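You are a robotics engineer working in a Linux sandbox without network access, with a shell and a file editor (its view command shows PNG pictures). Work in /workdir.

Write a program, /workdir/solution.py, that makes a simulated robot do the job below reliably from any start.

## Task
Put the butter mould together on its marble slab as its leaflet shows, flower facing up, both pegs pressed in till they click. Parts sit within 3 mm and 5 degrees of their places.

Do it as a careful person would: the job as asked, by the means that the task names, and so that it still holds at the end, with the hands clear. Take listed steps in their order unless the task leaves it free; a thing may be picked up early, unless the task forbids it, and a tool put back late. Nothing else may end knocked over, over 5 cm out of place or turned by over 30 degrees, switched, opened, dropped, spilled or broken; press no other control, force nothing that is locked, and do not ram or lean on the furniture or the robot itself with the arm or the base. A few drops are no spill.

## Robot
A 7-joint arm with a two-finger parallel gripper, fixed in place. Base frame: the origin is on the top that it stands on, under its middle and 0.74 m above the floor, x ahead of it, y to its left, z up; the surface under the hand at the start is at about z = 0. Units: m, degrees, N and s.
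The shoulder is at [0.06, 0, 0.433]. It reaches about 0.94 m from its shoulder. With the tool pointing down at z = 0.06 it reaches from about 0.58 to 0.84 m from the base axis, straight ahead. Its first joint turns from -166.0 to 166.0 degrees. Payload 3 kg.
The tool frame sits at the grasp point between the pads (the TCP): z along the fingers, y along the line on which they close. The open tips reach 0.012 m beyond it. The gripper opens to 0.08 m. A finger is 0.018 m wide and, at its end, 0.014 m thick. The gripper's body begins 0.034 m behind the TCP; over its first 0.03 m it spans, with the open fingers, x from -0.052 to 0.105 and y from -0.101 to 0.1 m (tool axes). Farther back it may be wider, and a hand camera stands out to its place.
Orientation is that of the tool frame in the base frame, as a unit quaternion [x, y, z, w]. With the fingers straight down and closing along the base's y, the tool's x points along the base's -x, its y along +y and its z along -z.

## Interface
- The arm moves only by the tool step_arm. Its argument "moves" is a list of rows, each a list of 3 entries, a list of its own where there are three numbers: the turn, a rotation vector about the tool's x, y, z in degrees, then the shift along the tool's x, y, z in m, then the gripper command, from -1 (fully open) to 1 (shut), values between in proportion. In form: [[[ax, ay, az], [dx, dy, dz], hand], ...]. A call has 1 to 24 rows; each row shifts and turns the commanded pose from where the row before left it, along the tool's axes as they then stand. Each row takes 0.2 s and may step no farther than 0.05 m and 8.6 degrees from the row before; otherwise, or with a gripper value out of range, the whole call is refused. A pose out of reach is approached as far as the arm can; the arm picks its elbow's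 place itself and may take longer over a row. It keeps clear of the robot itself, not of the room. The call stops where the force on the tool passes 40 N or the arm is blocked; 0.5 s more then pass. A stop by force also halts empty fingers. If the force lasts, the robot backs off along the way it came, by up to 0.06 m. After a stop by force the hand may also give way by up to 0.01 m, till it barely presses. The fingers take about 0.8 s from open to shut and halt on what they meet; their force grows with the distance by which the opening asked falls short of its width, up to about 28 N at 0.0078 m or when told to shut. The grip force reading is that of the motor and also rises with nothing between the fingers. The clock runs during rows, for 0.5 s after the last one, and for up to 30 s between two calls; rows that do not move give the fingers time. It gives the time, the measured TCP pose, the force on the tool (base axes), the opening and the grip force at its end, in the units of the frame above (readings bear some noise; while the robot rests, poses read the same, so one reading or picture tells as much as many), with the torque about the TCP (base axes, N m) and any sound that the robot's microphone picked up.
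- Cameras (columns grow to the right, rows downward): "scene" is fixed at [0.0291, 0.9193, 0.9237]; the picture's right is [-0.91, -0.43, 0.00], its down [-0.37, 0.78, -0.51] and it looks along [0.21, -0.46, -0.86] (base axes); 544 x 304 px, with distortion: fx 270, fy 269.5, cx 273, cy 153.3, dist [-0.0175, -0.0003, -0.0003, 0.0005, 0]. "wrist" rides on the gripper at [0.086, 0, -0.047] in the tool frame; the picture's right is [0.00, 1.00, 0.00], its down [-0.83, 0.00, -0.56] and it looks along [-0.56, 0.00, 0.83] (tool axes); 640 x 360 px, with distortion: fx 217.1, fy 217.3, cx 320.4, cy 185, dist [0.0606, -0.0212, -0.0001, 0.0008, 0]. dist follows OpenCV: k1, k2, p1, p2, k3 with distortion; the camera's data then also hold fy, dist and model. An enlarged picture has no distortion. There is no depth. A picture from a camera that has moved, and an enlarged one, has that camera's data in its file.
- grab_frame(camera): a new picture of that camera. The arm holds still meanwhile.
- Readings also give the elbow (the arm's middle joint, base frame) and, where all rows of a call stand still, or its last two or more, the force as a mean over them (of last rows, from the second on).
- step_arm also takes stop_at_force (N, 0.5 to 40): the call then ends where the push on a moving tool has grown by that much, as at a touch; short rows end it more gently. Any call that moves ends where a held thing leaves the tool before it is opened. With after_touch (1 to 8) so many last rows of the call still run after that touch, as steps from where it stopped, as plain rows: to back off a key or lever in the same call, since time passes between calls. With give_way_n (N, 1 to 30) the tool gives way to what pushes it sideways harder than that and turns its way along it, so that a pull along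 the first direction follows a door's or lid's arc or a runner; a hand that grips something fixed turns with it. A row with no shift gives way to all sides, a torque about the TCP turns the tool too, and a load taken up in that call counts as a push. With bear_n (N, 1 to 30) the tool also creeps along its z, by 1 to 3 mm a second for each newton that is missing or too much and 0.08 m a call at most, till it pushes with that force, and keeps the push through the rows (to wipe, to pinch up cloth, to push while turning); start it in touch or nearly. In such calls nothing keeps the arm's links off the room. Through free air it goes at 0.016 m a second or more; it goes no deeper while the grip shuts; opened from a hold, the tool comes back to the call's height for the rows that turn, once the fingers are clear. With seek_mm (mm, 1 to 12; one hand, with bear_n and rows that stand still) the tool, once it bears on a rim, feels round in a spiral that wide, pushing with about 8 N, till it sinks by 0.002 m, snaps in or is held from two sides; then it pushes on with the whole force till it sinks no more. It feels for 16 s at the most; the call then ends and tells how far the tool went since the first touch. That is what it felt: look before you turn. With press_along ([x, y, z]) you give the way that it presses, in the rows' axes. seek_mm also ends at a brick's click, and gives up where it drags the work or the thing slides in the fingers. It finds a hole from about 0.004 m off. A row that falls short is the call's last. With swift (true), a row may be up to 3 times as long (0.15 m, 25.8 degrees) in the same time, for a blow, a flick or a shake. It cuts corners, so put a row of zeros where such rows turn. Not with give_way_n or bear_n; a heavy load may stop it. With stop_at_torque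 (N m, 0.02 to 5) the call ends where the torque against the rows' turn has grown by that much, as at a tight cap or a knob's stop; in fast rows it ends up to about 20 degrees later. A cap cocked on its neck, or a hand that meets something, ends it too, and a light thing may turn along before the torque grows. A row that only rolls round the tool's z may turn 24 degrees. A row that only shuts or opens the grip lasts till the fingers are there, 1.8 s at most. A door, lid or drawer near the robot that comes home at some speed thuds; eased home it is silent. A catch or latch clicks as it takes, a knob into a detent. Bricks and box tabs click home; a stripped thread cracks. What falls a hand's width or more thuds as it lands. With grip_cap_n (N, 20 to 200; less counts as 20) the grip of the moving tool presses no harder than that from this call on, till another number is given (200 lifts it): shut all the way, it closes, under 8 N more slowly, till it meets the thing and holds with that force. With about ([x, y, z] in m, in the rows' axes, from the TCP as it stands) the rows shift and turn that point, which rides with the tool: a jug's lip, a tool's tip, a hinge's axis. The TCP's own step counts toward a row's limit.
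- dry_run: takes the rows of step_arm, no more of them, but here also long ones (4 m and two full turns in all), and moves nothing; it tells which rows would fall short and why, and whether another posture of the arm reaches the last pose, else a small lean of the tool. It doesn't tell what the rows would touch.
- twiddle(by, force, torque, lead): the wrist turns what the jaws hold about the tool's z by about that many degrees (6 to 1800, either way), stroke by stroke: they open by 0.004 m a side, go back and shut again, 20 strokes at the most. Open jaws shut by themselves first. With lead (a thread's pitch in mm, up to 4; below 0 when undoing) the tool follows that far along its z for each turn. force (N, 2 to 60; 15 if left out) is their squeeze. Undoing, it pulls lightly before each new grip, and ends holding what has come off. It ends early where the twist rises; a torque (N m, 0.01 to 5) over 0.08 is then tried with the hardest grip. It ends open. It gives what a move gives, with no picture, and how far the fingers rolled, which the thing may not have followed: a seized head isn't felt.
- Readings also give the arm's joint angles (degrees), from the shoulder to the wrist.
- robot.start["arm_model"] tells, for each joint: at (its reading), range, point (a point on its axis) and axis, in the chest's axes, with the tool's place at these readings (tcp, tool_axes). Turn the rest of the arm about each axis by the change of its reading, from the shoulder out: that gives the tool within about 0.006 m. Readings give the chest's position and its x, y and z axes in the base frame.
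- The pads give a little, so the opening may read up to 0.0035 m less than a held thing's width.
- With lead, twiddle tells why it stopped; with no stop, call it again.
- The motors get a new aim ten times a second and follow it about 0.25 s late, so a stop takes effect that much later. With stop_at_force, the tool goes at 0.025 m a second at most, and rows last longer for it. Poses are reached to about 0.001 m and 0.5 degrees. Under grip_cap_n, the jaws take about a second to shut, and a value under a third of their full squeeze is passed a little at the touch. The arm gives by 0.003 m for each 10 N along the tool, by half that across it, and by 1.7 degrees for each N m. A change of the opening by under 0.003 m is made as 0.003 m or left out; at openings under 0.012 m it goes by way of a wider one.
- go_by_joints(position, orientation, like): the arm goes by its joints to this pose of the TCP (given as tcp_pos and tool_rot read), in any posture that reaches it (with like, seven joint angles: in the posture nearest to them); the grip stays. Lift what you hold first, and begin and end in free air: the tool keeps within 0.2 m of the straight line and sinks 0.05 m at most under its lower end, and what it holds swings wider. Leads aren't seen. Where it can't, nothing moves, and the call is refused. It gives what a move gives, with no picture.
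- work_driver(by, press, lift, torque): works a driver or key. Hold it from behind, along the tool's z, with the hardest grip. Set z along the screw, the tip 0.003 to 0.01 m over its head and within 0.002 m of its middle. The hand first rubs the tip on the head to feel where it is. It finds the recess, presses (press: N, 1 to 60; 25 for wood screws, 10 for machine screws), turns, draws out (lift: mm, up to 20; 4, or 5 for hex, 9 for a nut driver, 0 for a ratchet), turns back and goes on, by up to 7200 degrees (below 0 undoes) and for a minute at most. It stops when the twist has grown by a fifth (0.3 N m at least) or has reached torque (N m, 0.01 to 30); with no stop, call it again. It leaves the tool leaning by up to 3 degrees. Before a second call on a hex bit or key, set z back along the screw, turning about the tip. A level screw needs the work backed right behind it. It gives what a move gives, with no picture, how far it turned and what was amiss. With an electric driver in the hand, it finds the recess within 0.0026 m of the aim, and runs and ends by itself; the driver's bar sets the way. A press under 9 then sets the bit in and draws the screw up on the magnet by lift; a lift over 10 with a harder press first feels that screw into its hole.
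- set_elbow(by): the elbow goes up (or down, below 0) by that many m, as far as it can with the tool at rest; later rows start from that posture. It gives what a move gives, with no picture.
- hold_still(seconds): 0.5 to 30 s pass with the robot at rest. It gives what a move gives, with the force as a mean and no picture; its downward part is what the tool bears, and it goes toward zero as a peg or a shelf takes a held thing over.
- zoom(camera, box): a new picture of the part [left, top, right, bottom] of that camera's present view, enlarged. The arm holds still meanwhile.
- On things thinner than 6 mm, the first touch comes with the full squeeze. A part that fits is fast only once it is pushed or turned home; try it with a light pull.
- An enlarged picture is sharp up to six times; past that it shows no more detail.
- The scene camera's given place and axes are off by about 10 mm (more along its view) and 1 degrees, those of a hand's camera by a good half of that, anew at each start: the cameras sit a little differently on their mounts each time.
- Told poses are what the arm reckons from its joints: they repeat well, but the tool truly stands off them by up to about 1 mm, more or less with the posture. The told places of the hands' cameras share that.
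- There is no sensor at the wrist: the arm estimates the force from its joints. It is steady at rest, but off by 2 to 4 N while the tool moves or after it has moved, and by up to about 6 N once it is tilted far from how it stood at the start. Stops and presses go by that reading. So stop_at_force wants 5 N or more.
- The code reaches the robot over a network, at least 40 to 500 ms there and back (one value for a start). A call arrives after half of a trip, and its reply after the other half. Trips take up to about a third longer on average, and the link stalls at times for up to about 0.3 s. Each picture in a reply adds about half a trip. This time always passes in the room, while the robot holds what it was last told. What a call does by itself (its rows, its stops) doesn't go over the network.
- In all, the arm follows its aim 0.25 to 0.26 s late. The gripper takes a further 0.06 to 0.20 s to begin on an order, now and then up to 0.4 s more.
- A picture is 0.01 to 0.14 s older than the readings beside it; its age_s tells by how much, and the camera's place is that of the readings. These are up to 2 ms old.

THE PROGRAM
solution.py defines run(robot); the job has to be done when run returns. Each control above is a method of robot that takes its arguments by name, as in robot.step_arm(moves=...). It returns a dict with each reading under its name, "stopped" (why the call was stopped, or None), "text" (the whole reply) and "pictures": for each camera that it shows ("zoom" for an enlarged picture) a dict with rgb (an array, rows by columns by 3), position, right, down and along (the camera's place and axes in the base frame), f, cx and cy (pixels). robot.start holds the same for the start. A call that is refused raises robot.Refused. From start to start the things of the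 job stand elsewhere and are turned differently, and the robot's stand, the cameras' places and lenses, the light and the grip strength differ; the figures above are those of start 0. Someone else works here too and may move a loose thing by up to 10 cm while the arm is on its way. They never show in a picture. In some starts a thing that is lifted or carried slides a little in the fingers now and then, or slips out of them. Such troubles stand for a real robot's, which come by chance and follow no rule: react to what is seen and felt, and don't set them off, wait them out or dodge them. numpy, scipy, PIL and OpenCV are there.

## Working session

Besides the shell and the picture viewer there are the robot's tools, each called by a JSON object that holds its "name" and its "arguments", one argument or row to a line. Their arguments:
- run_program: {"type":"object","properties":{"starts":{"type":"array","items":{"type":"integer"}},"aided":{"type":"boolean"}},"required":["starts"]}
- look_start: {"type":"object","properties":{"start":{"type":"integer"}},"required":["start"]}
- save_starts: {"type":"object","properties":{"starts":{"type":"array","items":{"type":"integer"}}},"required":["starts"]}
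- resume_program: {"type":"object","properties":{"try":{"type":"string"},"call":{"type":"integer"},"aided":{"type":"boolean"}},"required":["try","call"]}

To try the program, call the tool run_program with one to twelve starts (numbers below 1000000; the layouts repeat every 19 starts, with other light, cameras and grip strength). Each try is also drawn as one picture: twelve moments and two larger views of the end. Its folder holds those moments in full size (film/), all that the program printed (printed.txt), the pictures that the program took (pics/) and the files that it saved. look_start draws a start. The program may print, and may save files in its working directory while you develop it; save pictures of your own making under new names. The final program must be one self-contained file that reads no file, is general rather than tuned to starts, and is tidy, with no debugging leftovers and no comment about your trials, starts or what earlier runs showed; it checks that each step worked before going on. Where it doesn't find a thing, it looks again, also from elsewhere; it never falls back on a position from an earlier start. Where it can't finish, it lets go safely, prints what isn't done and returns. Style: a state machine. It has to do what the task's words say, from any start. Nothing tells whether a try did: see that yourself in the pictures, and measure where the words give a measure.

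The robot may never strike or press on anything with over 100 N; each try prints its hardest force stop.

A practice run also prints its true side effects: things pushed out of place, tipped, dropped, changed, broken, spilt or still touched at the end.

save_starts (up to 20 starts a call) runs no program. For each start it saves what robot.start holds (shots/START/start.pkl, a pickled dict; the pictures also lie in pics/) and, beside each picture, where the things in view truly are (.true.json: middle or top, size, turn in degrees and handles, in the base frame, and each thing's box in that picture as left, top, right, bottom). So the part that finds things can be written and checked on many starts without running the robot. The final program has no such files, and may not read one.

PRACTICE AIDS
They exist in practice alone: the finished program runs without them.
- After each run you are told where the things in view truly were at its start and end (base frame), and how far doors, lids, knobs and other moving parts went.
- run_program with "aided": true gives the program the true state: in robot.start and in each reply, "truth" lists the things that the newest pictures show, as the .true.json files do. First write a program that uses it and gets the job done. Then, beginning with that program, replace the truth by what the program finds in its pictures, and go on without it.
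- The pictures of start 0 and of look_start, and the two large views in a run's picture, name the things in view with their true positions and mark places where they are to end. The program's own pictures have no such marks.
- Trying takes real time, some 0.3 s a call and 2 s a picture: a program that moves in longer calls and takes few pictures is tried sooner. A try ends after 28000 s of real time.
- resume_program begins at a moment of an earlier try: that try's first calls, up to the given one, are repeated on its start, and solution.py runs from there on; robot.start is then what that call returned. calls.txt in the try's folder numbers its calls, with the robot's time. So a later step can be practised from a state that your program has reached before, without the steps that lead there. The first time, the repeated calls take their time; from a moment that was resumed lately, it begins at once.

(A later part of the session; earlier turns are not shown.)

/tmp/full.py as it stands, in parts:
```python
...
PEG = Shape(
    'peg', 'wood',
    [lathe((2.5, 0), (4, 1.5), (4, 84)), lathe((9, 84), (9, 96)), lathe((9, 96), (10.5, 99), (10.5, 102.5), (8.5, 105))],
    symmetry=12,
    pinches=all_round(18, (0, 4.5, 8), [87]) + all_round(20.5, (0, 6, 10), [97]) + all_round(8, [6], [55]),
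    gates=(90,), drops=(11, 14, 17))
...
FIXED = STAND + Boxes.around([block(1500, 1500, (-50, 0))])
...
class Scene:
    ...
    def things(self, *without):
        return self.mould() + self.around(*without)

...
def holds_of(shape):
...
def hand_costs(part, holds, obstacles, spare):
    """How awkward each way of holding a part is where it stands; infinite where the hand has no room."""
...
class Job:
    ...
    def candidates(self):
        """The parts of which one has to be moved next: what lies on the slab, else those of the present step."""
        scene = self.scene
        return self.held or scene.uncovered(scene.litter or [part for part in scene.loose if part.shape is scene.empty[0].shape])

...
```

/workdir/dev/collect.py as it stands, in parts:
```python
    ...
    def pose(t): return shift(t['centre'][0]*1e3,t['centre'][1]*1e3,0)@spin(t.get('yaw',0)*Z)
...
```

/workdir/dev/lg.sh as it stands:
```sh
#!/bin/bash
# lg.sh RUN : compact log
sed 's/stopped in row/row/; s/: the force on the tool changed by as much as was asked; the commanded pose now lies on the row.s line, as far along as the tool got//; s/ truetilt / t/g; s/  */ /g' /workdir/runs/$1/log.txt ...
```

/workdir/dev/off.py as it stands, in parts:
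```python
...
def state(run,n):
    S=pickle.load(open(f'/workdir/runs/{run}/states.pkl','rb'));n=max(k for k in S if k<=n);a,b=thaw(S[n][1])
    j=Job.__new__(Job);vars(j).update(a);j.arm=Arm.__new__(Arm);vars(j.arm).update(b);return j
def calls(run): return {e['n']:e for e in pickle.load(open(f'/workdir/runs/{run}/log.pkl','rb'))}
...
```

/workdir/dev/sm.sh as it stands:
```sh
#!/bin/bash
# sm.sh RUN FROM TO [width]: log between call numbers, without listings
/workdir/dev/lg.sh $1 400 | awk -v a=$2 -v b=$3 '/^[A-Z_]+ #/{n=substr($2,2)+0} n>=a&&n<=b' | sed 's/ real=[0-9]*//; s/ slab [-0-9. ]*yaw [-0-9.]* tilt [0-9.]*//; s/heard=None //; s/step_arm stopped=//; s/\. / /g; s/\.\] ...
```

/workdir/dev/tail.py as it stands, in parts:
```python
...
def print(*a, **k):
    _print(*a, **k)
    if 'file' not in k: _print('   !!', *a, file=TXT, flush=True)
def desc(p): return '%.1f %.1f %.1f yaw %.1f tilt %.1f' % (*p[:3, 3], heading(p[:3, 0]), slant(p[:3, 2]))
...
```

View /workdir/runs/035_start89/film.png

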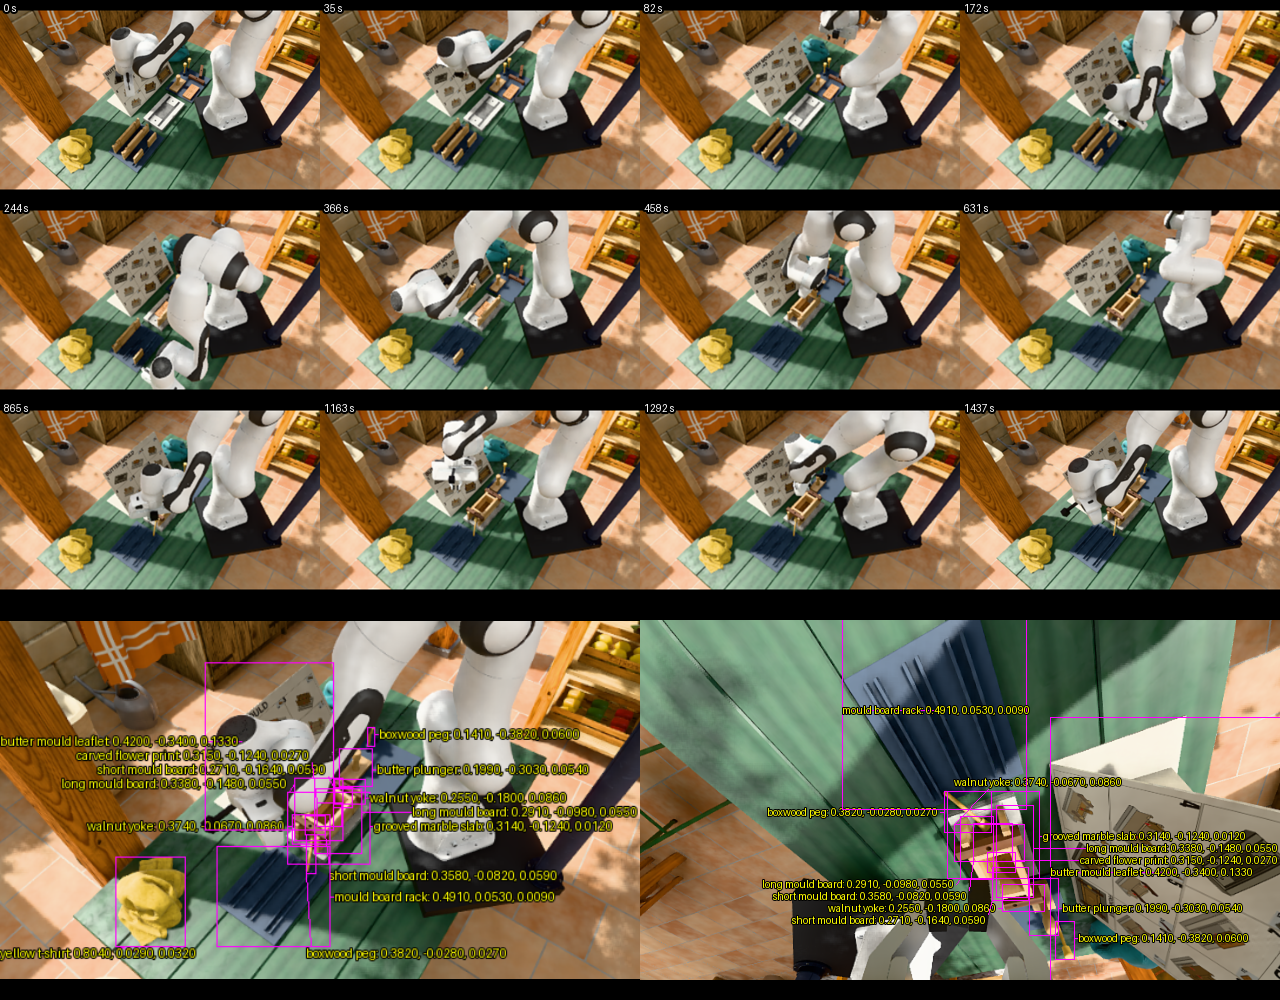

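```bash
cd /workdir; export OMP_NUM_THREADS=1; sh dev/sm.sh 035_start100 40 500 230 | grep -v "^ check\|^ #[0-9]* sup\|^ALIGN\|^INSERT\|^ ends\|^ width" | head -120
```

```text
 #52 go_by_joints REFUSED it found no way there; nothing moved [ -42 11 4 157 -132 -11 -174] [ 1 20 2 159 -66 -11 -112]
 #54 go_by_joints REFUSED it found no way there; nothing moved [-22 23 23 154 -94 -2 -88] [ 43 29 1 163 1 -11 -50]
 plan long board cost 0.7 hold [ 0 0 66] tilt 0 w 12 drop 0.0 seat q [ 56 39 -0 126 0 16 -34] [ 34 26 -1 163 -1 -9 -58]
APPROACH #73 t=197
 long board 358.7 441.5 7.3 yaw -90.0 tilt 0.5 [err [ 0.8 -0.2 -0.7] -0 t0]
 plan long board cost 1.3 hold [ 0 0 66] tilt 20 w 12 drop 0.0 seat q [ 66 40 -2 119 -12 41 -16] [ 58 23 -16 162 -46 13 -4]
APPROACH #98 t=233
 !! approach: the long board is not where it was
SEARCH #102 t=239
 long board 298.5 441.2 8.4 yaw -90.0 tilt 0.7 [err [ 0 -0.9 0.4] 180 t0]
 short board 237.7 386.4 9.7 yaw 90.0 tilt 0.2 [err [-0.2 -0.5 1.7] -0 t0]
 short board 236.9 495.9 9.4 yaw 90.0 tilt 0.8 [err [-0.6 -1.1 1.4] -0 t0]
 yoke 281.2 -170.0 8.2 yaw 0.0 tilt 0.3 [err [ 1.2 -0.1 0.2] 0 t0]
 yoke 281.1 -120.1 8.4 yaw 0.2 tilt 0.9 [err [ 1.2 -0.3 0.4] 0 t0]
 peg 370.4 -170.4 8.0 yaw -169.3 tilt 0.5 [err [ 0.9 -0.3 0.5] 0 t0]
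 peg 370.7 -119.1 7.5 yaw 104.8 tilt 0.8 [err [0.9 0.2 0 ] 0 t0]
 plunger 355.7 -23.6 8.3 yaw 90.0 tilt 0.3 [err [ 0.8 -0.8 0.3] 0 t0]
 plan long board cost 2.7 hold [ 0 0 66] tilt 20 w 12 drop 0.0 seat q [ 45 41 7 138 -30 -16 -190] [ 58 23 -16 162 -46 13 -4]
APPROACH #108 t=249
 #111 posture off [ 34.8 29.1 14.5 145.4 -34.6 -10.8 -188.6] [ 35.7 29.1 12.3 144.2 -44 -10.7 -179.7]
 !! approach: the long board is not where it was
SEARCH #112 t=288
 long board 297.7 441.1 7.9 yaw 90.0 tilt 0.2 [err [-0.5 -0.8 -0.1] -0 t0]
 short board 237.8 386.4 77.5 yaw -90.0 tilt 179.7 [err [-0 -0.5 -0.5] -0 t0]
 short board 237.6 496.2 8.6 yaw 90.0 tilt 0.2 [err [-0.3 -0.8 0.6] -0 t0]
 yoke 281.2 -170.0 8.2 yaw 0.0 tilt 0.3 [err [ 1.2 -0.1 0.2] 0 t0]
 yoke 281.1 -120.1 8.4 yaw 0.2 tilt 0.9 [err [ 1.2 -0.3 0.4] 0 t0]
 peg 370.4 -170.4 8.0 yaw -169.3 tilt 0.5 [err [ 0.9 -0.3 0.5] 0 t0]
 peg 370.7 -119.1 7.5 yaw 104.8 tilt 0.8 [err [0.9 0.2 0 ] 0 t0]
 plunger 355.7 -23.6 8.3 yaw 90.0 tilt 0.3 [err [ 0.8 -0.8 0.3] 0 t0]
 plan long board cost 2.0 hold [30 0 66] tilt 20 w 12 drop 0.0 seat q [ 67 42 -2 113 -10 44 -16] [ 60 23 -13 159 -37 15 -8]
APPROACH #118 t=299
 !! approach: the long board is not where it was
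SEARCH #121 t=330
 long board 298.7 441.0 8.3 yaw 90.0 tilt 0.8 [err [ 0.2 -0.9 0.3] 0 t0]
 short board 237.9 386.5 78.1 yaw -89.9 tilt 179.4 [err [-0.4 -0.6 0.1] 0 t0]
 short board 236.6 496.0 9.2 yaw 89.6 tilt 1.1 [err [-0.8 -1.1 1.2] -0 t0]
 yoke 281.2 -170.0 8.2 yaw 0.0 tilt 0.3 [err [ 1.2 -0.1 0.2] 0 t0]
 yoke 281.1 -120.1 8.4 yaw 0.2 tilt 0.9 [err [ 1.2 -0.3 0.4] 0 t0]
 peg 370.4 -170.4 8.0 yaw -169.3 tilt 0.5 [err [ 0.9 -0.3 0.5] 0 t0]
 peg 370.7 -119.1 7.5 yaw 104.8 tilt 0.8 [err [0.9 0.2 0 ] 0 t0]
 plunger 355.7 -23.6 8.3 yaw 90.0 tilt 0.3 [err [ 0.8 -0.8 0.3] 0 t0]
 plan long board cost 2.4 hold [15 0 66] tilt 10 w 12 drop 0.0 seat q [ 55 38 7 134 9 -1 -38] [ 81 27 -23 157 124 19 -156]
APPROACH #127 t=340
 long board 298.9 442.1 7.6 yaw 90.0 tilt 0.3 [err [ 0.8 0.3 -0.4] 0 t0]
 plan short board cost 1.1 hold [ 0 0 58] tilt 1 w 10 drop 0.0 seat q [ 70 39 1 126 3 15 -22] [ 46 26 1 162 2 -8 42]
APPROACH #158 t=407
 short board 238.3 495.8 8.2 yaw 90.0 tilt 0.6 [err [ 0.3 -0.9 0.2] -0 t0]
 #177 row 2 f=[-2.8, -1.0, 3.2] tcp=[288.6 234.6 83 ] w=10.1 q=[ 45 26 1 162 1 -7 42]
 plan short board cost 1.5 hold [ 0 0 12] tilt 20 w 10 drop 0.0 seat q [ 69 34 -2 133 -12 32 -12] [ 16 22 8 162 16 15 6]
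APPROACH #180 t=445
 short board 238.1 386.6 77.5 yaw -90.0 tilt 178.5 [err [ 1.2 -1.3 -0.5] -0 t0]
 #204 row 2 f=[-1.4, 1.1, 0.4] tcp=[293.4 114.6 82.6] w=10.1 q=[ 29 22 -1 161 30 19 -4]
 plan yoke cost 3.2 hold [ 0 0 33] tilt 0 w 18 drop 3.5 seat q [-24 39 -19 162 -33 -23 -8] [ 48 20 -0 162 -1 -2 46]
APPROACH #207 t=487
 #210 posture off [-28.9 20.1 -18.5 169.1 -39.2 -10.2 -7.8] [-30.6 19.2 -15.6 170.4 -31.9 -10 -14.2]
 yoke 281.9 -171.4 6.9 yaw 0.1 tilt 0.2 [err [ 1.9 -1.4 -1.1] 0 t0]
 plan yoke cost 4.7 hold [-44 0 33] tilt 30 w 18 drop 3.5 seat q [-21 32 -9 159 -31 18 2] [ 15 15 6 166 16 29 2]
APPROACH #229 t=524
 yoke 281.0 -120.8 7.3 yaw 0.1 tilt 0.3 [err [ 1 -0.8 -0.7] 0 t0]
 !! grip: the fingers did not close squarely on the yoke
SEARCH #240 t=544
 yoke 273.9 -137.5 17.9 yaw -180.0 tilt 84.8 [err [0.9 0.5 2.2] 3 t90]
 peg 370.5 -170.3 8.4 yaw 166.3 tilt 0.2 [err [ 0.7 -0.3 0.9] 0 t0]
 peg 370.5 -120.4 8.5 yaw -157.6 tilt 0.2 [err [ 0.7 -0.3 1 ] 0 t0]
 plunger 355.2 -23.9 8.2 yaw 90.0 tilt 0.4 [err [ 0.5 -1.1 0.2] -0 t0]
 plan yoke cost 12.3 hold [ 0 8 20] tilt 11 w 16 drop 0.0 rest 341.5 -312.2 53.8 yaw 85.3 tilt 90.0 q [ -15 36 -6 152 141 20 -162] [-74 51 -1 135 110 83 -6]
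APPROACH #248 t=556
 yoke 276.7 -138.2 15.4 yaw -179.9 tilt 90.2 [err [ 3.6 -0.2 -1.7] 3 t90]
 !! FORCED DROP yoke 276.7 -138.4 72.7 yaw -179.9 tilt 90.2
 !! bring: forced
SEARCH #260 t=595
 yoke 273.9 -138.7 16.7 yaw 179.7 tilt 90.3 [err [ 0.9 -0.7 -0.3] 66 t90]
 peg 372.0 -170.8 7.9 yaw -32.2 tilt 0.8 [err [ 1.4 -0.4 0.4] 0 t0]
 peg 371.3 -120.8 7.8 yaw -51.5 tilt 0.3 [err [ 1.1 -0.6 0.3] 0 t0]
 plunger 355.4 -23.6 7.9 yaw 89.9 tilt 0.3 [err [ 0.7 -0.8 -0.1] -0 t0]
 plan yoke cost 12.7 hold [ 0 8 20] tilt 10 w 16 drop 0.0 rest 341.5 -312.2 53.8 yaw 85.3 tilt 90.0 q [ -0 39 -15 152 150 22 -162] [-74 51 -1 135 110 83 -6]
APPROACH #270 t=615
 yoke 276.6 -139.0 15.1 yaw 179.7 tilt 90.0 [err [ 3.7 -1 -1.9] 66 t90]
PUT_DOWN #285 t=658
 #286 row 13 f=[-3.0, -2.9, 4.0] tcp=[ 330.1 -331 53.7] w=15.6 q=[-74 51 -1 136 111 83 -6]
 plan yoke cost 5.3 hold [44 0 31] tilt 60 w 18 drop 5.5 seat q [ -67 49 4 105 25 82 -164] [ 13 20 2 152 10 37 4]
APPROACH #288 t=664
 yoke 341.5 -309.7 54.5 yaw 93.8 tilt 89.3 [err [1.4 1.4 0.6] 9 t90]
 plan peg cost 2.8 hold [ 0 0 97] tilt 1 w 20.5 drop 11 seat q [-29 21 -0 160 -1 -3 34] [ 51 16 -1 163 8 1 100]
APPROACH #318 t=709
 peg 370.7 -170.5 9.0 yaw -32.2 tilt 0.2 [err [ 0.6 -0.3 1.5] 0 t0]
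PRESS #345 t=768
 #348 row 24 heard=snap f=[0.1, -0.1, 1.4] tcp=[286.5 256.7 133.2] w=0.0 q=[ 47 14 1 164 -3 3 -9]
 plan peg cost 4.1 hold [-3 -5.2 97 ] tilt 20 w 20.5 drop 11 seat q [ -19 20 -2 153 -22 25 -188] [ 22 10 -1 168 -10 22 -182]
APPROACH #349 t=780
 peg 370.1 -120.6 8.0 yaw -51.6 tilt 0.2 [err [ 0.2 -0.5 0.5] 0 t0]
 !! FORCED DROP peg 346.8 -125.8 57.1 yaw -47.0 tilt 5.9
 !! bring: forced
SEARCH #361 t=803
 peg 360.2 -108.4 15.4 yaw 3.3 tilt 92.7 [err [-0.4 -0.4 0.9] 0 t92]
 plunger 355.6 -24.1 8.5 yaw 89.9 tilt 0.5 [err [ 0.9 -1.1 0.4] -0 t0]
MAKE_ROOM #367 t=814
 plan plunger cost 0.8 hold [ 0 0 80] tilt 10 w 26 drop 0.0 rest 40.0 470.0 0.0 yaw -87.6 tilt 0.0 q [ -4 22 -1 162 -3 6 -182] [113 35 -17 138 -3 10 100]
APPROACH #367 t=814
 plunger 354.6 -23.5 7.5 yaw 90.0 tilt 0.4 [err [-0.1 -0.4 -0.5] 0 t0]
PUT_DOWN #380 t=871
 #381 row 13 f=[-1.4, -0.7, 0.9] tcp=[ 37 471 80.6] w=24.7 q=[114 35 -17 137 -3 10 100]
MAKE_ROOM #383 t=878
 plan peg cost 7.4 hold [17.2 5.7 67.8] tilt 10 w 0 drop 0.0 rest 337.7 -69.5 15.4 yaw 3.3 tilt 92.7 q [ 3 40 -15 147 -6 -2 -62] [ 9 39 -16 151 -10 -5 -54]
APPROACH #383 t=878
 peg 361.4 -107.9 12.0 yaw 0.6 tilt 91.5 [err [ 0.8 0.1 -1.3] 0 t92]
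DRAG #389 t=901
 #392 row 9 f=[-1.9, -0.5, 1.5] tcp=[ 427.6 -108.8 28.7] w=0.0 q=[ 3 40 -15 147 -9 -4 -60]
SEARCH #394 t=911
 peg 357.6 -113.8 15.3 yaw 27.4 tilt 92.6 [err [ 0.1 -0.7 1 ] 0 t92]
 plunger 39.6 470.1 -0.6 yaw -87.6 tilt 0.2 [err [ 1.4 -0.8 -0.6] 0 t0]
MAKE_ROOM #402 t=925
 !! make_room: there is no way to take the peg
SEARCH #402 t=925
 peg 357.9 -114.2 14.9 yaw 27.4 tilt 92.4 [err [ 0.5 -1 0.6] 0 t92]
 plunger 39.6 470.1 -0.6 yaw -87.6 tilt 0.2 [err [ 1.4 -0.8 -0.6] 0 t0]
MAKE_ROOM #408 t=958
 !! make_room: there is no way to take the peg
SEARCH #408 t=958
```

View /workdir/runs/035_start100/film.png

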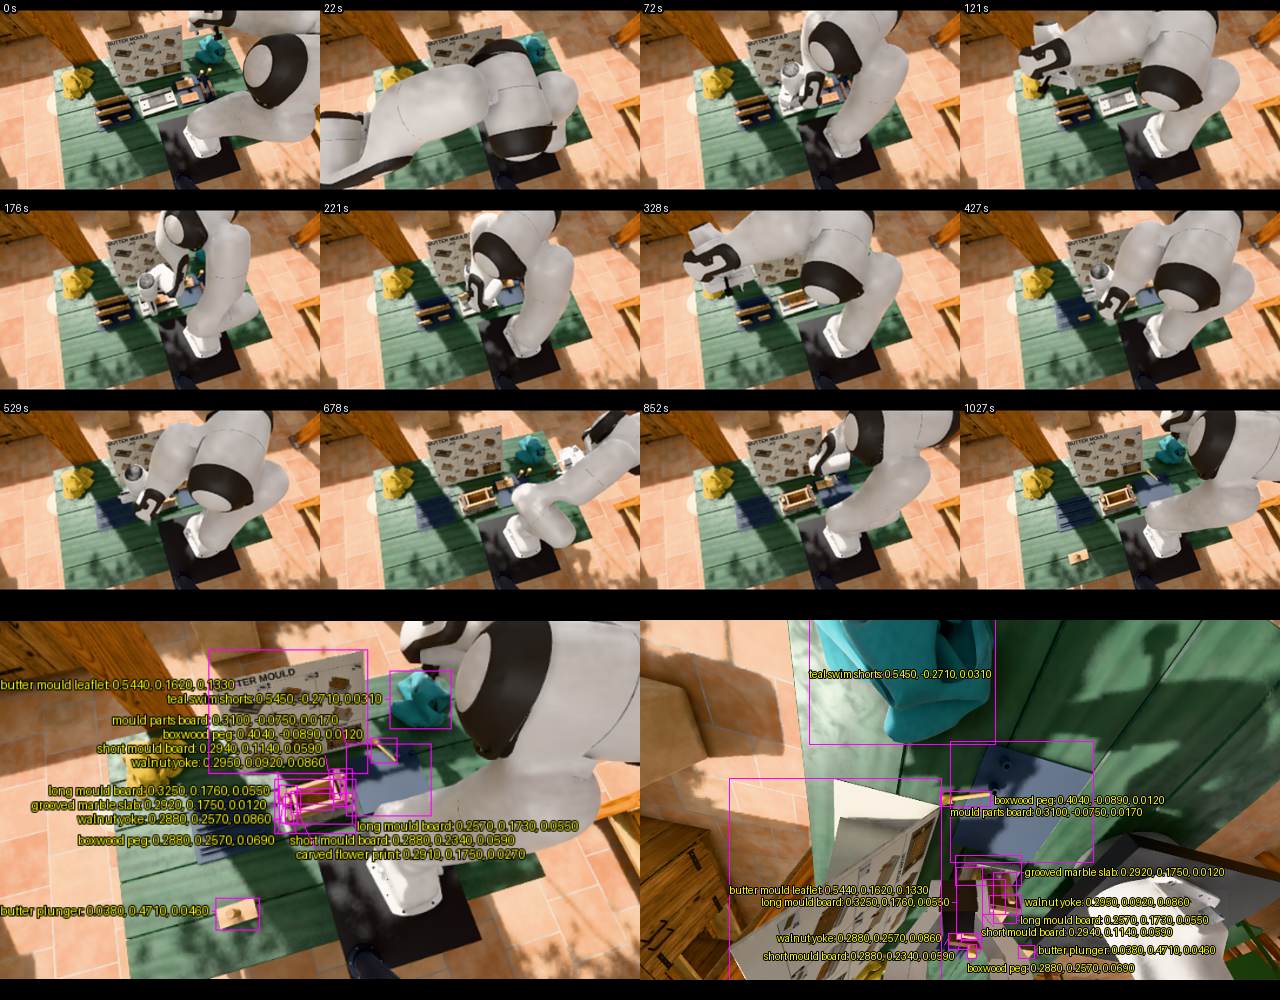

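```bash
cd /workdir/dev; export OMP_NUM_THREADS=1; cat w3.py; cat w5.py; python w3.py 035_100:402 035_100:367 2>&1 | tail -20; grep -A12 "^GRIP #23[0-9]" ../runs/035_start100/log.txt | cut -c1-330 | head -30
```

```text
from cases import *
import full
for sh in (PRINT,LONG_BOARD,SHORT_BOARD,YOKE,PEG,PLUNGER): print(sh.name,len(holds_of(sh).costs),[p[2,:3].round(2).tolist() for p in sh.stances])
for a in sys.argv[1:]:
    n,k=a.split(':');j=state(n.replace('_','_start'),int(k));s=j.scene
    for part in j.candidates():
        print(a,part.shape.name,desc(part.pose),'spots',s.free_spots(part),'unknown',len(s.unknown.poses))
        h=holds_of(part.shape);ob=s.obstacles(part);c=hand_costs(part,h,ob,TAKING_SPARE)
        T=part.pose@h.poses;tilt=np.degrees(np.arccos(-T[:,2,2]))
        ok=np.flatnonzero(np.isfinite(c));print(' hand ok',len(ok),'tilts',np.unique(tilt[ok].round(-1),return_counts=True))
        ac=np.array([arm_cost(T[i],ways_off(T[i],50),ob) for i in ok[:400]]);g=ok[:400][np.isfinite(ac)];print(' arm ok',len(g),np.unique(tilt[g].round(-1),return_counts=True))
        t0=time.time();p=j.plan([part]);print(' plan',p and p.cost,time.time()-t0)
# planner study on fallen parts: w5.py K SHAPE [count] [seed]
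from cases import *
import full
def bases():
    if not os.path.exists('/tmp/bases.pkl'):
        B={}
        for b in ('034','028','026'):
            for d in sorted(glob.glob('/workdir/runs/%s_*'%b)):
                n=d.split('/')[-1];k=int(n.split('start')[1])%19
                if k in B or not os.path.exists(d+'/states.pkl'): continue
                S=pickle.load(open(d+'/states.pkl','rb'));c=min(c for c in S if S[c][0] in('approach','make_room'))
                if len(thaw(S[c][1])[0]['scene'].loose)==10: B[k]=S[c][1]
        pickle.dump(B,open('/tmp/bases.pkl','wb'))
    return pickle.load(open('/tmp/bases.pkl','rb'))
def job(data):
    a,b=thaw(data);j=Job.__new__(Job);vars(j).update(a);j.arm=Arm.__new__(Arm);vars(j.arm).update(b)
    for t in j.scene.loose+j.scene.fixtures+j.scene.places+[j.scene.slab]: vars(t).setdefault('slack',False)
    j.shunned=[];j.leads=[];return j
def heights(s,part):
    H=np.zeros((300,300),np.float32);o=part.centre[:2]-150
    B=sum((t.boxes for t in s.things(part)),STAND+s.unknown)
    for p,h in zip(B.poses,B.halves):
        c=carry(p,grid((-1,1),(-1,1),(-1,1))*h);m=np.zeros_like(H)
        cv2.fillConvexPoly(m,cv2.convexHull(np.clip(c[:,:2]-o,-5000,5000).round().astype(np.int32)),float(c[:,2].max()));H=np.maximum(H,m)
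    return H,o
def settle(s,part,rnd):
    H,o=heights(s,part);sh=part.shape;P=np.concatenate([sh.points[::2],sh.skin])-sh.centre;c=part.centre[:2];R=Rotation.from_matrix(part.pose[:3,:3])
    def z(R):
        q=R.apply(P);u=np.clip((q[:,:2]+c-o).round().astype(int),0,299);return (H[u[:,1],u[:,0]]-q[:,2]).max()
    best=z(R)
    for i in range(900):
        R2=Rotation.from_rotvec(np.append(rnd.normal(0,1.5 if i<600 else .4,2),0),degrees=True)*R;v=z(R2)
        if v<best: best,R=v,R2
    p=np.eye(4);p[:3,:3]=R.as_matrix();p[:3,3]=np.append(c,best)-R.apply(sh.centre);part.pose=sh.squared(p)
    return carry(p,sh.corners)[:,2].min()
def case(B,name,i):
    rnd=np.random.default_rng(i);k=sorted(B)[i%len(B)];j=job(B[k]);s=j.scene;sh=SHAPES[name]
    idx=rnd.choice([n for n,p in enumerate(s.places) if p.shape is sh])
    for p in s.places[:idx]:
        c=[t for t in s.loose if t.shape is p.shape];s.loose.remove(c[rnd.integers(len(c))]);s.filled.append(p)
    c=[t for t in s.loose if t.shape is sh];part=c[rnd.integers(len(c))]
    for t in c:
        if t is not part: s.loose.remove(t);s.filled.append(s.places[idx]);idx+=1
    home=part.pose.copy();c0=part.centre
    while 1:
        share=rnd.choice([0,0,rnd.uniform(0,.7)]);xy=c0*(1-share)+share*s.slab.centre+rnd.normal(0,28,3)
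        st=[p for p in sh.stances if carry(p,sh.centre)[2]<(45 if sh is PLUNGER else 20)];st=st[rnd.integers(len(st))]
        part.pose=shift(*xy[:2])@spin((heading(home[:3,0])+(rnd.uniform(0,360) if sh is PEG else rnd.normal(0,25)+180*rnd.integers(2)))*Z)@spin(180*rnd.integers(2)*Z)@st
        low=settle(s,part,rnd)
        if low<19 and part.centre[2]<(55 if sh is PLUNGER else 40) and s.on_table(part.centre,30): return k,j,part,rnd
def play(j,part,rnd):
    s=j.scene;out=[]
    for r in range(7):
        nxt=j.choose()
        if nxt.__name__=='make_room':
            try: nxt=j.make_room()
            except NoWay: return False,out
        if nxt.__name__!='approach': return False,out+[nxt.__name__]
        t=j.transfer;tool=t.part.pose@t.hold
        out.append('%s%s w%d t%.0f>%.0f c%.0f'%('' if t.part is part else t.part.shape.name[:4]+':','seat' if t.goal.place else 'rest' if t.width else 'drag',t.width,slant(-tool[:3,2]),slant(-(t.goal.pose@t.hold)[:3,2]),t.cost))
        if t.goal.place: return True,out
        t.part.pose=t.goal.pose.copy()
        if not t.width: settle(s,t.part,rnd)
    return False,out
if __name__=='__main__':
    B=bases();k,n=int(sys.argv[1]),int(sys.argv[3]);first=int(sys.argv[4]) if len(sys.argv)>4 else 0
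    for name in sys.argv[2].replace('_',' ').split(','):
        good=0;T=time.time();L=list(range(first,first+n))[k::2]
        for i in L:
            lay,j,part,rnd=case(B,name,i);d='%s up %s'%(part.centre.round(),part.pose[2,:3].round(1));t0=time.time();ok,out=play(j,part,rnd);good+=ok
            if not ok or os.environ.get('V'): print(name[:5],i,'L%d'%lay,d,'%.0fs'%(time.time()-t0),'OK' if ok else 'FAIL',' | '.join(out),flush=True)
        print('##',name,good,'of',len(L),'%.0fs'%(time.time()-T),flush=True)
flower print 2280 [[0.0, 0.0, 1.0], [1.0, 0.0, 0.0], [0.0, 1.0, 0.0], [0.0, 0.0, -1.0]]
long board 1274 [[0.0, 0.0, 1.0], [1.0, 0.0, 0.0], [0.0, -1.0, 0.0], [0.0, 1.0, 0.0], [-1.0, 0.0, 0.0], [0.0, 0.0, -1.0]]
short board 2378 [[0.0, 0.0, 1.0], [1.0, 0.0, 0.0], [0.0, -1.0, 0.0]]
yoke 2572 [[0.0, 0.0, 1.0], [1.0, 0.0, 0.0], [0.0, 1.0, 0.0], [0.0, 0.0, -1.0]]
peg 3144 [[1.0, -0.0, 0.07], [0.0, 0.0, -1.0]]
plunger 2354 [[0.0, 0.0, 1.0], [0.0, 0.98, -0.19], [0.88, 0.0, -0.48], [0.0, 0.0, -1.0]]
035_100:402 peg 357.6 -113.8 15.3 yaw 27.4 tilt 92.6 spots [array([ 340, -330,    0]), array([ 200, -310,    0]), array([  60, -310,    0])] unknown 66
 hand ok 0 tilts (array([], dtype=float64), array([], dtype=int64))
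 arm ok 0 (array([], dtype=float64), array([], dtype=int64))
 plan None 10.122444152832031
035_100:367 peg 360.2 -108.4 15.4 yaw 3.3 tilt 92.7 spots [array([ 40, 470,   0]), array([ 340, -330,    0]), array([ 200, -310,    0])] unknown 66
 hand ok 2 tilts (array([10.]), array([2]))
 arm ok 2 (array([10.]), array([2]))
 plan None 9.999699831008911
GRIP #235 t=535 real=2051
   !! grip: the fingers did not close squarely on the yoke
CHOOSE #240 t=544 real=2077
SEARCH #240 t=544 real=2077
      yoke 273.9 -137.5 17.9 yaw -180.0 tilt 84.8 [err [0.9 0.5 2.2] 3 truetilt 90]
      peg 370.5 -170.3 8.4 yaw 166.3 tilt 0.2 [err [ 0.7 -0.3  0.9] 0 truetilt 0]
      peg 370.5 -120.4 8.5 yaw -157.6 tilt 0.2 [err [ 0.7 -0.3  1. ] 0 truetilt 0]
      plunger 355.2 -23.9 8.2 yaw 90.0 tilt 0.4 [err [ 0.5 -1.1  0.2] -0 truetilt 0]
   (search took 20 s cpu)
CHOOSE #248 t=556 real=2135
   plan yoke cost 12.3 hold [ 0.  8. 20.] tilt 11 w 16 drop 0.0 rest 341.5 -312.2 53.8 yaw 85.3 tilt 90.0 q [ -15.   36.   -6.  152.  141.   20. -162.] [-74.  51.  -1. 135. 110.  83.  -6.]
APPROACH #248 t=556 real=2138
      yoke 276.7 -138.2 15.4 yaw -179.9 tilt 90.2 [err [ 3.6 -0.2 -1.7] 3 truetilt 90]
```

```bash
cd /workdir/dev; export OMP_NUM_THREADS=1; python - <<'E'
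from cases import *
C=calls('035_start100')
for n in range(230,241):
    e=C[n];r=e['reply']
    print(n,e['call'],len(e['args'].get('moves',[])),{k:v for k,v in e['args'].items() if k not in('moves','like','position','orientation','box')},np.multiply(r.get('tcp_pos',0),1e3),r.get('gripper_width'),r.get('grip_force'),r.get('force'),r.get('stopped'),r.get('heard'))
j=state('035_start100',235);t=j.transfer;print(desc(t.part.pose),(t.part.pose@t.hold))
j=state('035_start100',402);s=j.scene;part=j.candidates()[0]
for f in s.fixtures: print(f.shape.name,desc(f.pose))
U=s.unknown.poses[:,:3,3];print(U[np.linalg.norm(U-part.centre,axis=1)<200])
h=holds_of(PEG);T=part.pose@h.poses;tilt=np.degrees(np.arccos(-T[:,2,2]));slope=np.degrees(np.arcsin(T[:,2,1]))
for name,ob in [(t.shape.name,t.boxes) for t in s.things(part)]+[('unknown',s.unknown),('fixed',FIXED)]:
    c=hand_costs(part,h,ob,22);print(name,np.isfinite(c).sum(),[np.isfinite(c[h.widths==w]).sum() for w in (8,18,20.5)])
E
python w4.py 2>&1 | tail -1; cat w4.py
```

```text
230 step_arm 1 {} [286.4 257.3 175.1] 0.0401 0.1 [-1.6, 1.3, 1.2] None None
231 go_by_joints 0 {} [342.  64. 151.] 0.0401 0.1 [-1.7, 0.3, 1.3] None None
232 go_by_joints 0 {} [ 272.9 -110.4  138.8] 0.0401 0.1 [-2.5, -0.2, 0.6] None None
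233 go_by_joints 0 {} [ 268.  -120.9  114.3] 0.0401 0.1 [-2.2, -0.4, 1.3] None None
234 step_arm 1 {} [ 267.7 -120.4   98.8] 0.0401 0.1 [-1.7, -1.5, 1.1] None None
235 zoom 0 {'camera': 'wrist'} 0.0 None None None None None
236 dry_run 1 {} 0.0 None None None None None
237 step_arm 14 {'stop_at_force': 9} [ 236.  -120.1   41.4] 0.0401 0.1 [-0.5, -1.2, 1.8] None None
238 step_arm 1 {} [ 236.1 -120.    41.4] 0.0 21.7 [-1.5, 0.3, 1.2] None None
239 step_arm 1 {} [ 236.1 -120.    41.3] 0.0401 0.1 [-1.8, -0.2, 0.7] None None
240 step_arm 5 {} [ 268.1 -119.9   97.3] 0.0401 0.0 [-2.5, -1.0, 0.0] None None
281.0 -120.8 7.3 yaw 0.1 tilt 0.3 [[  -0.86   -0.     -0.5   237.1 ]
 [  -0.      1.      0.   -120.97]
 [   0.5     0.     -0.86   40.46]
 [   0.      0.      0.      1.  ]]
leaflet 544.3 160.9 2.1 yaw -90.5 tilt 0.1
tray 298.3 440.4 0.2 yaw 89.7 tilt 0.1
tray 310.0 -75.9 -1.0 yaw 89.9 tilt 0.1
peg holder 370.4 -170.4 8.0 yaw -169.3 tilt 0.5
peg holder 370.7 -119.1 7.5 yaw 104.8 tilt 0.8
rails 358.0 441.2 7.7 yaw -90.0 tilt 0.3
rails 298.2 441.1 7.8 yaw 90.0 tilt 0.3
rails 238.5 386.3 8.3 yaw 90.1 tilt 0.2
rails 238.8 496.2 7.8 yaw 89.6 tilt 0.3
[[ 480. -260.   60.]
 [ 480. -230.   60.]
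 [ 480. -200.   60.]
 [ 510. -230.   60.]
 [ 510. -200.   60.]
 [ 540. -230.   60.]
 [ 540. -200.   60.]]
slab 756 [np.int64(94), np.int64(331), np.int64(331)]
flower print 756 [np.int64(94), np.int64(331), np.int64(331)]
long board 756 [np.int64(94), np.int64(331), np.int64(331)]
long board 756 [np.int64(94), np.int64(331), np.int64(331)]
short board 756 [np.int64(94), np.int64(331), np.int64(331)]
short board 756 [np.int64(94), np.int64(331), np.int64(331)]
yoke 756 [np.int64(94), np.int64(331), np.int64(331)]
yoke 756 [np.int64(94), np.int64(331), np.int64(331)]
peg 756 [np.int64(94), np.int64(331), np.int64(331)]
leaflet 105 [np.int64(57), np.int64(37), np.int64(11)]
tray 756 [np.int64(94), np.int64(331), np.int64(331)]
tray 509 [np.int64(0), np.int64(248), np.int64(261)]
peg holder 753 [np.int64(91), np.int64(331), np.int64(331)]
peg holder 701 [np.int64(77), np.int64(308), np.int64(316)]
rails 756 [np.int64(94), np.int64(331), np.int64(331)]
rails 756 [np.int64(94), np.int64(331), np.int64(331)]
rails 756 [np.int64(94), np.int64(331), np.int64(331)]
rails 756 [np.int64(94), np.int64(331), np.int64(331)]
plunger 756 [np.int64(94), np.int64(331), np.int64(331)]
unknown 605 [np.int64(71), np.int64(265), np.int64(269)]
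fixed 69 [np.int64(15), np.int64(26), np.int64(28)]
ValueError: max() iterable argument is empty
from cases import *
ims=[]
for a in sys.argv[1:]:
    n,k=a.split(':');j=state(n.replace('_','_start'),int(k));s=j.scene
    for part in j.candidates():
        h=holds_of(part.shape)
        print(a,part.shape.name,'free',np.isfinite(hand_costs(part,h,FIXED,TAKING_SPARE)).sum(),'unknown',np.isfinite(hand_costs(part,h,FIXED+s.unknown,TAKING_SPARE)).sum())
        for t in s.things(part):
            if np.linalg.norm(t.centre-part.centre)<300: print('  ',t.shape.name,desc(t.pose),np.isfinite(hand_costs(part,h,FIXED+t.boxes,TAKING_SPARE)).sum())
    im=Image.new('RGB',(800,900),'white');D=ImageDraw.Draw(im)
    def px(p): return (p[0]*.7+250,450-p[1]*.7)
    for p in s.ground[s.bare]: D.point(px(p),fill='green')
    for B,col in [(s.unknown,'gray'),(STAND,'black')]+[(t.boxes,'blue' if t in s.fixtures else 'red') for t in s.things()]:
        for p,hh in zip(B.poses,B.halves):
            c=carry(p,grid((-1,1),(-1,1),(-1,1))*hh)[:,:2];c=c[ConvexHull(c,qhull_options='QJ').vertices];D.polygon([px(x) for x in c],outline=col)
    ims.append(im)
sheet(ims,'/tmp/a.png',2)
```

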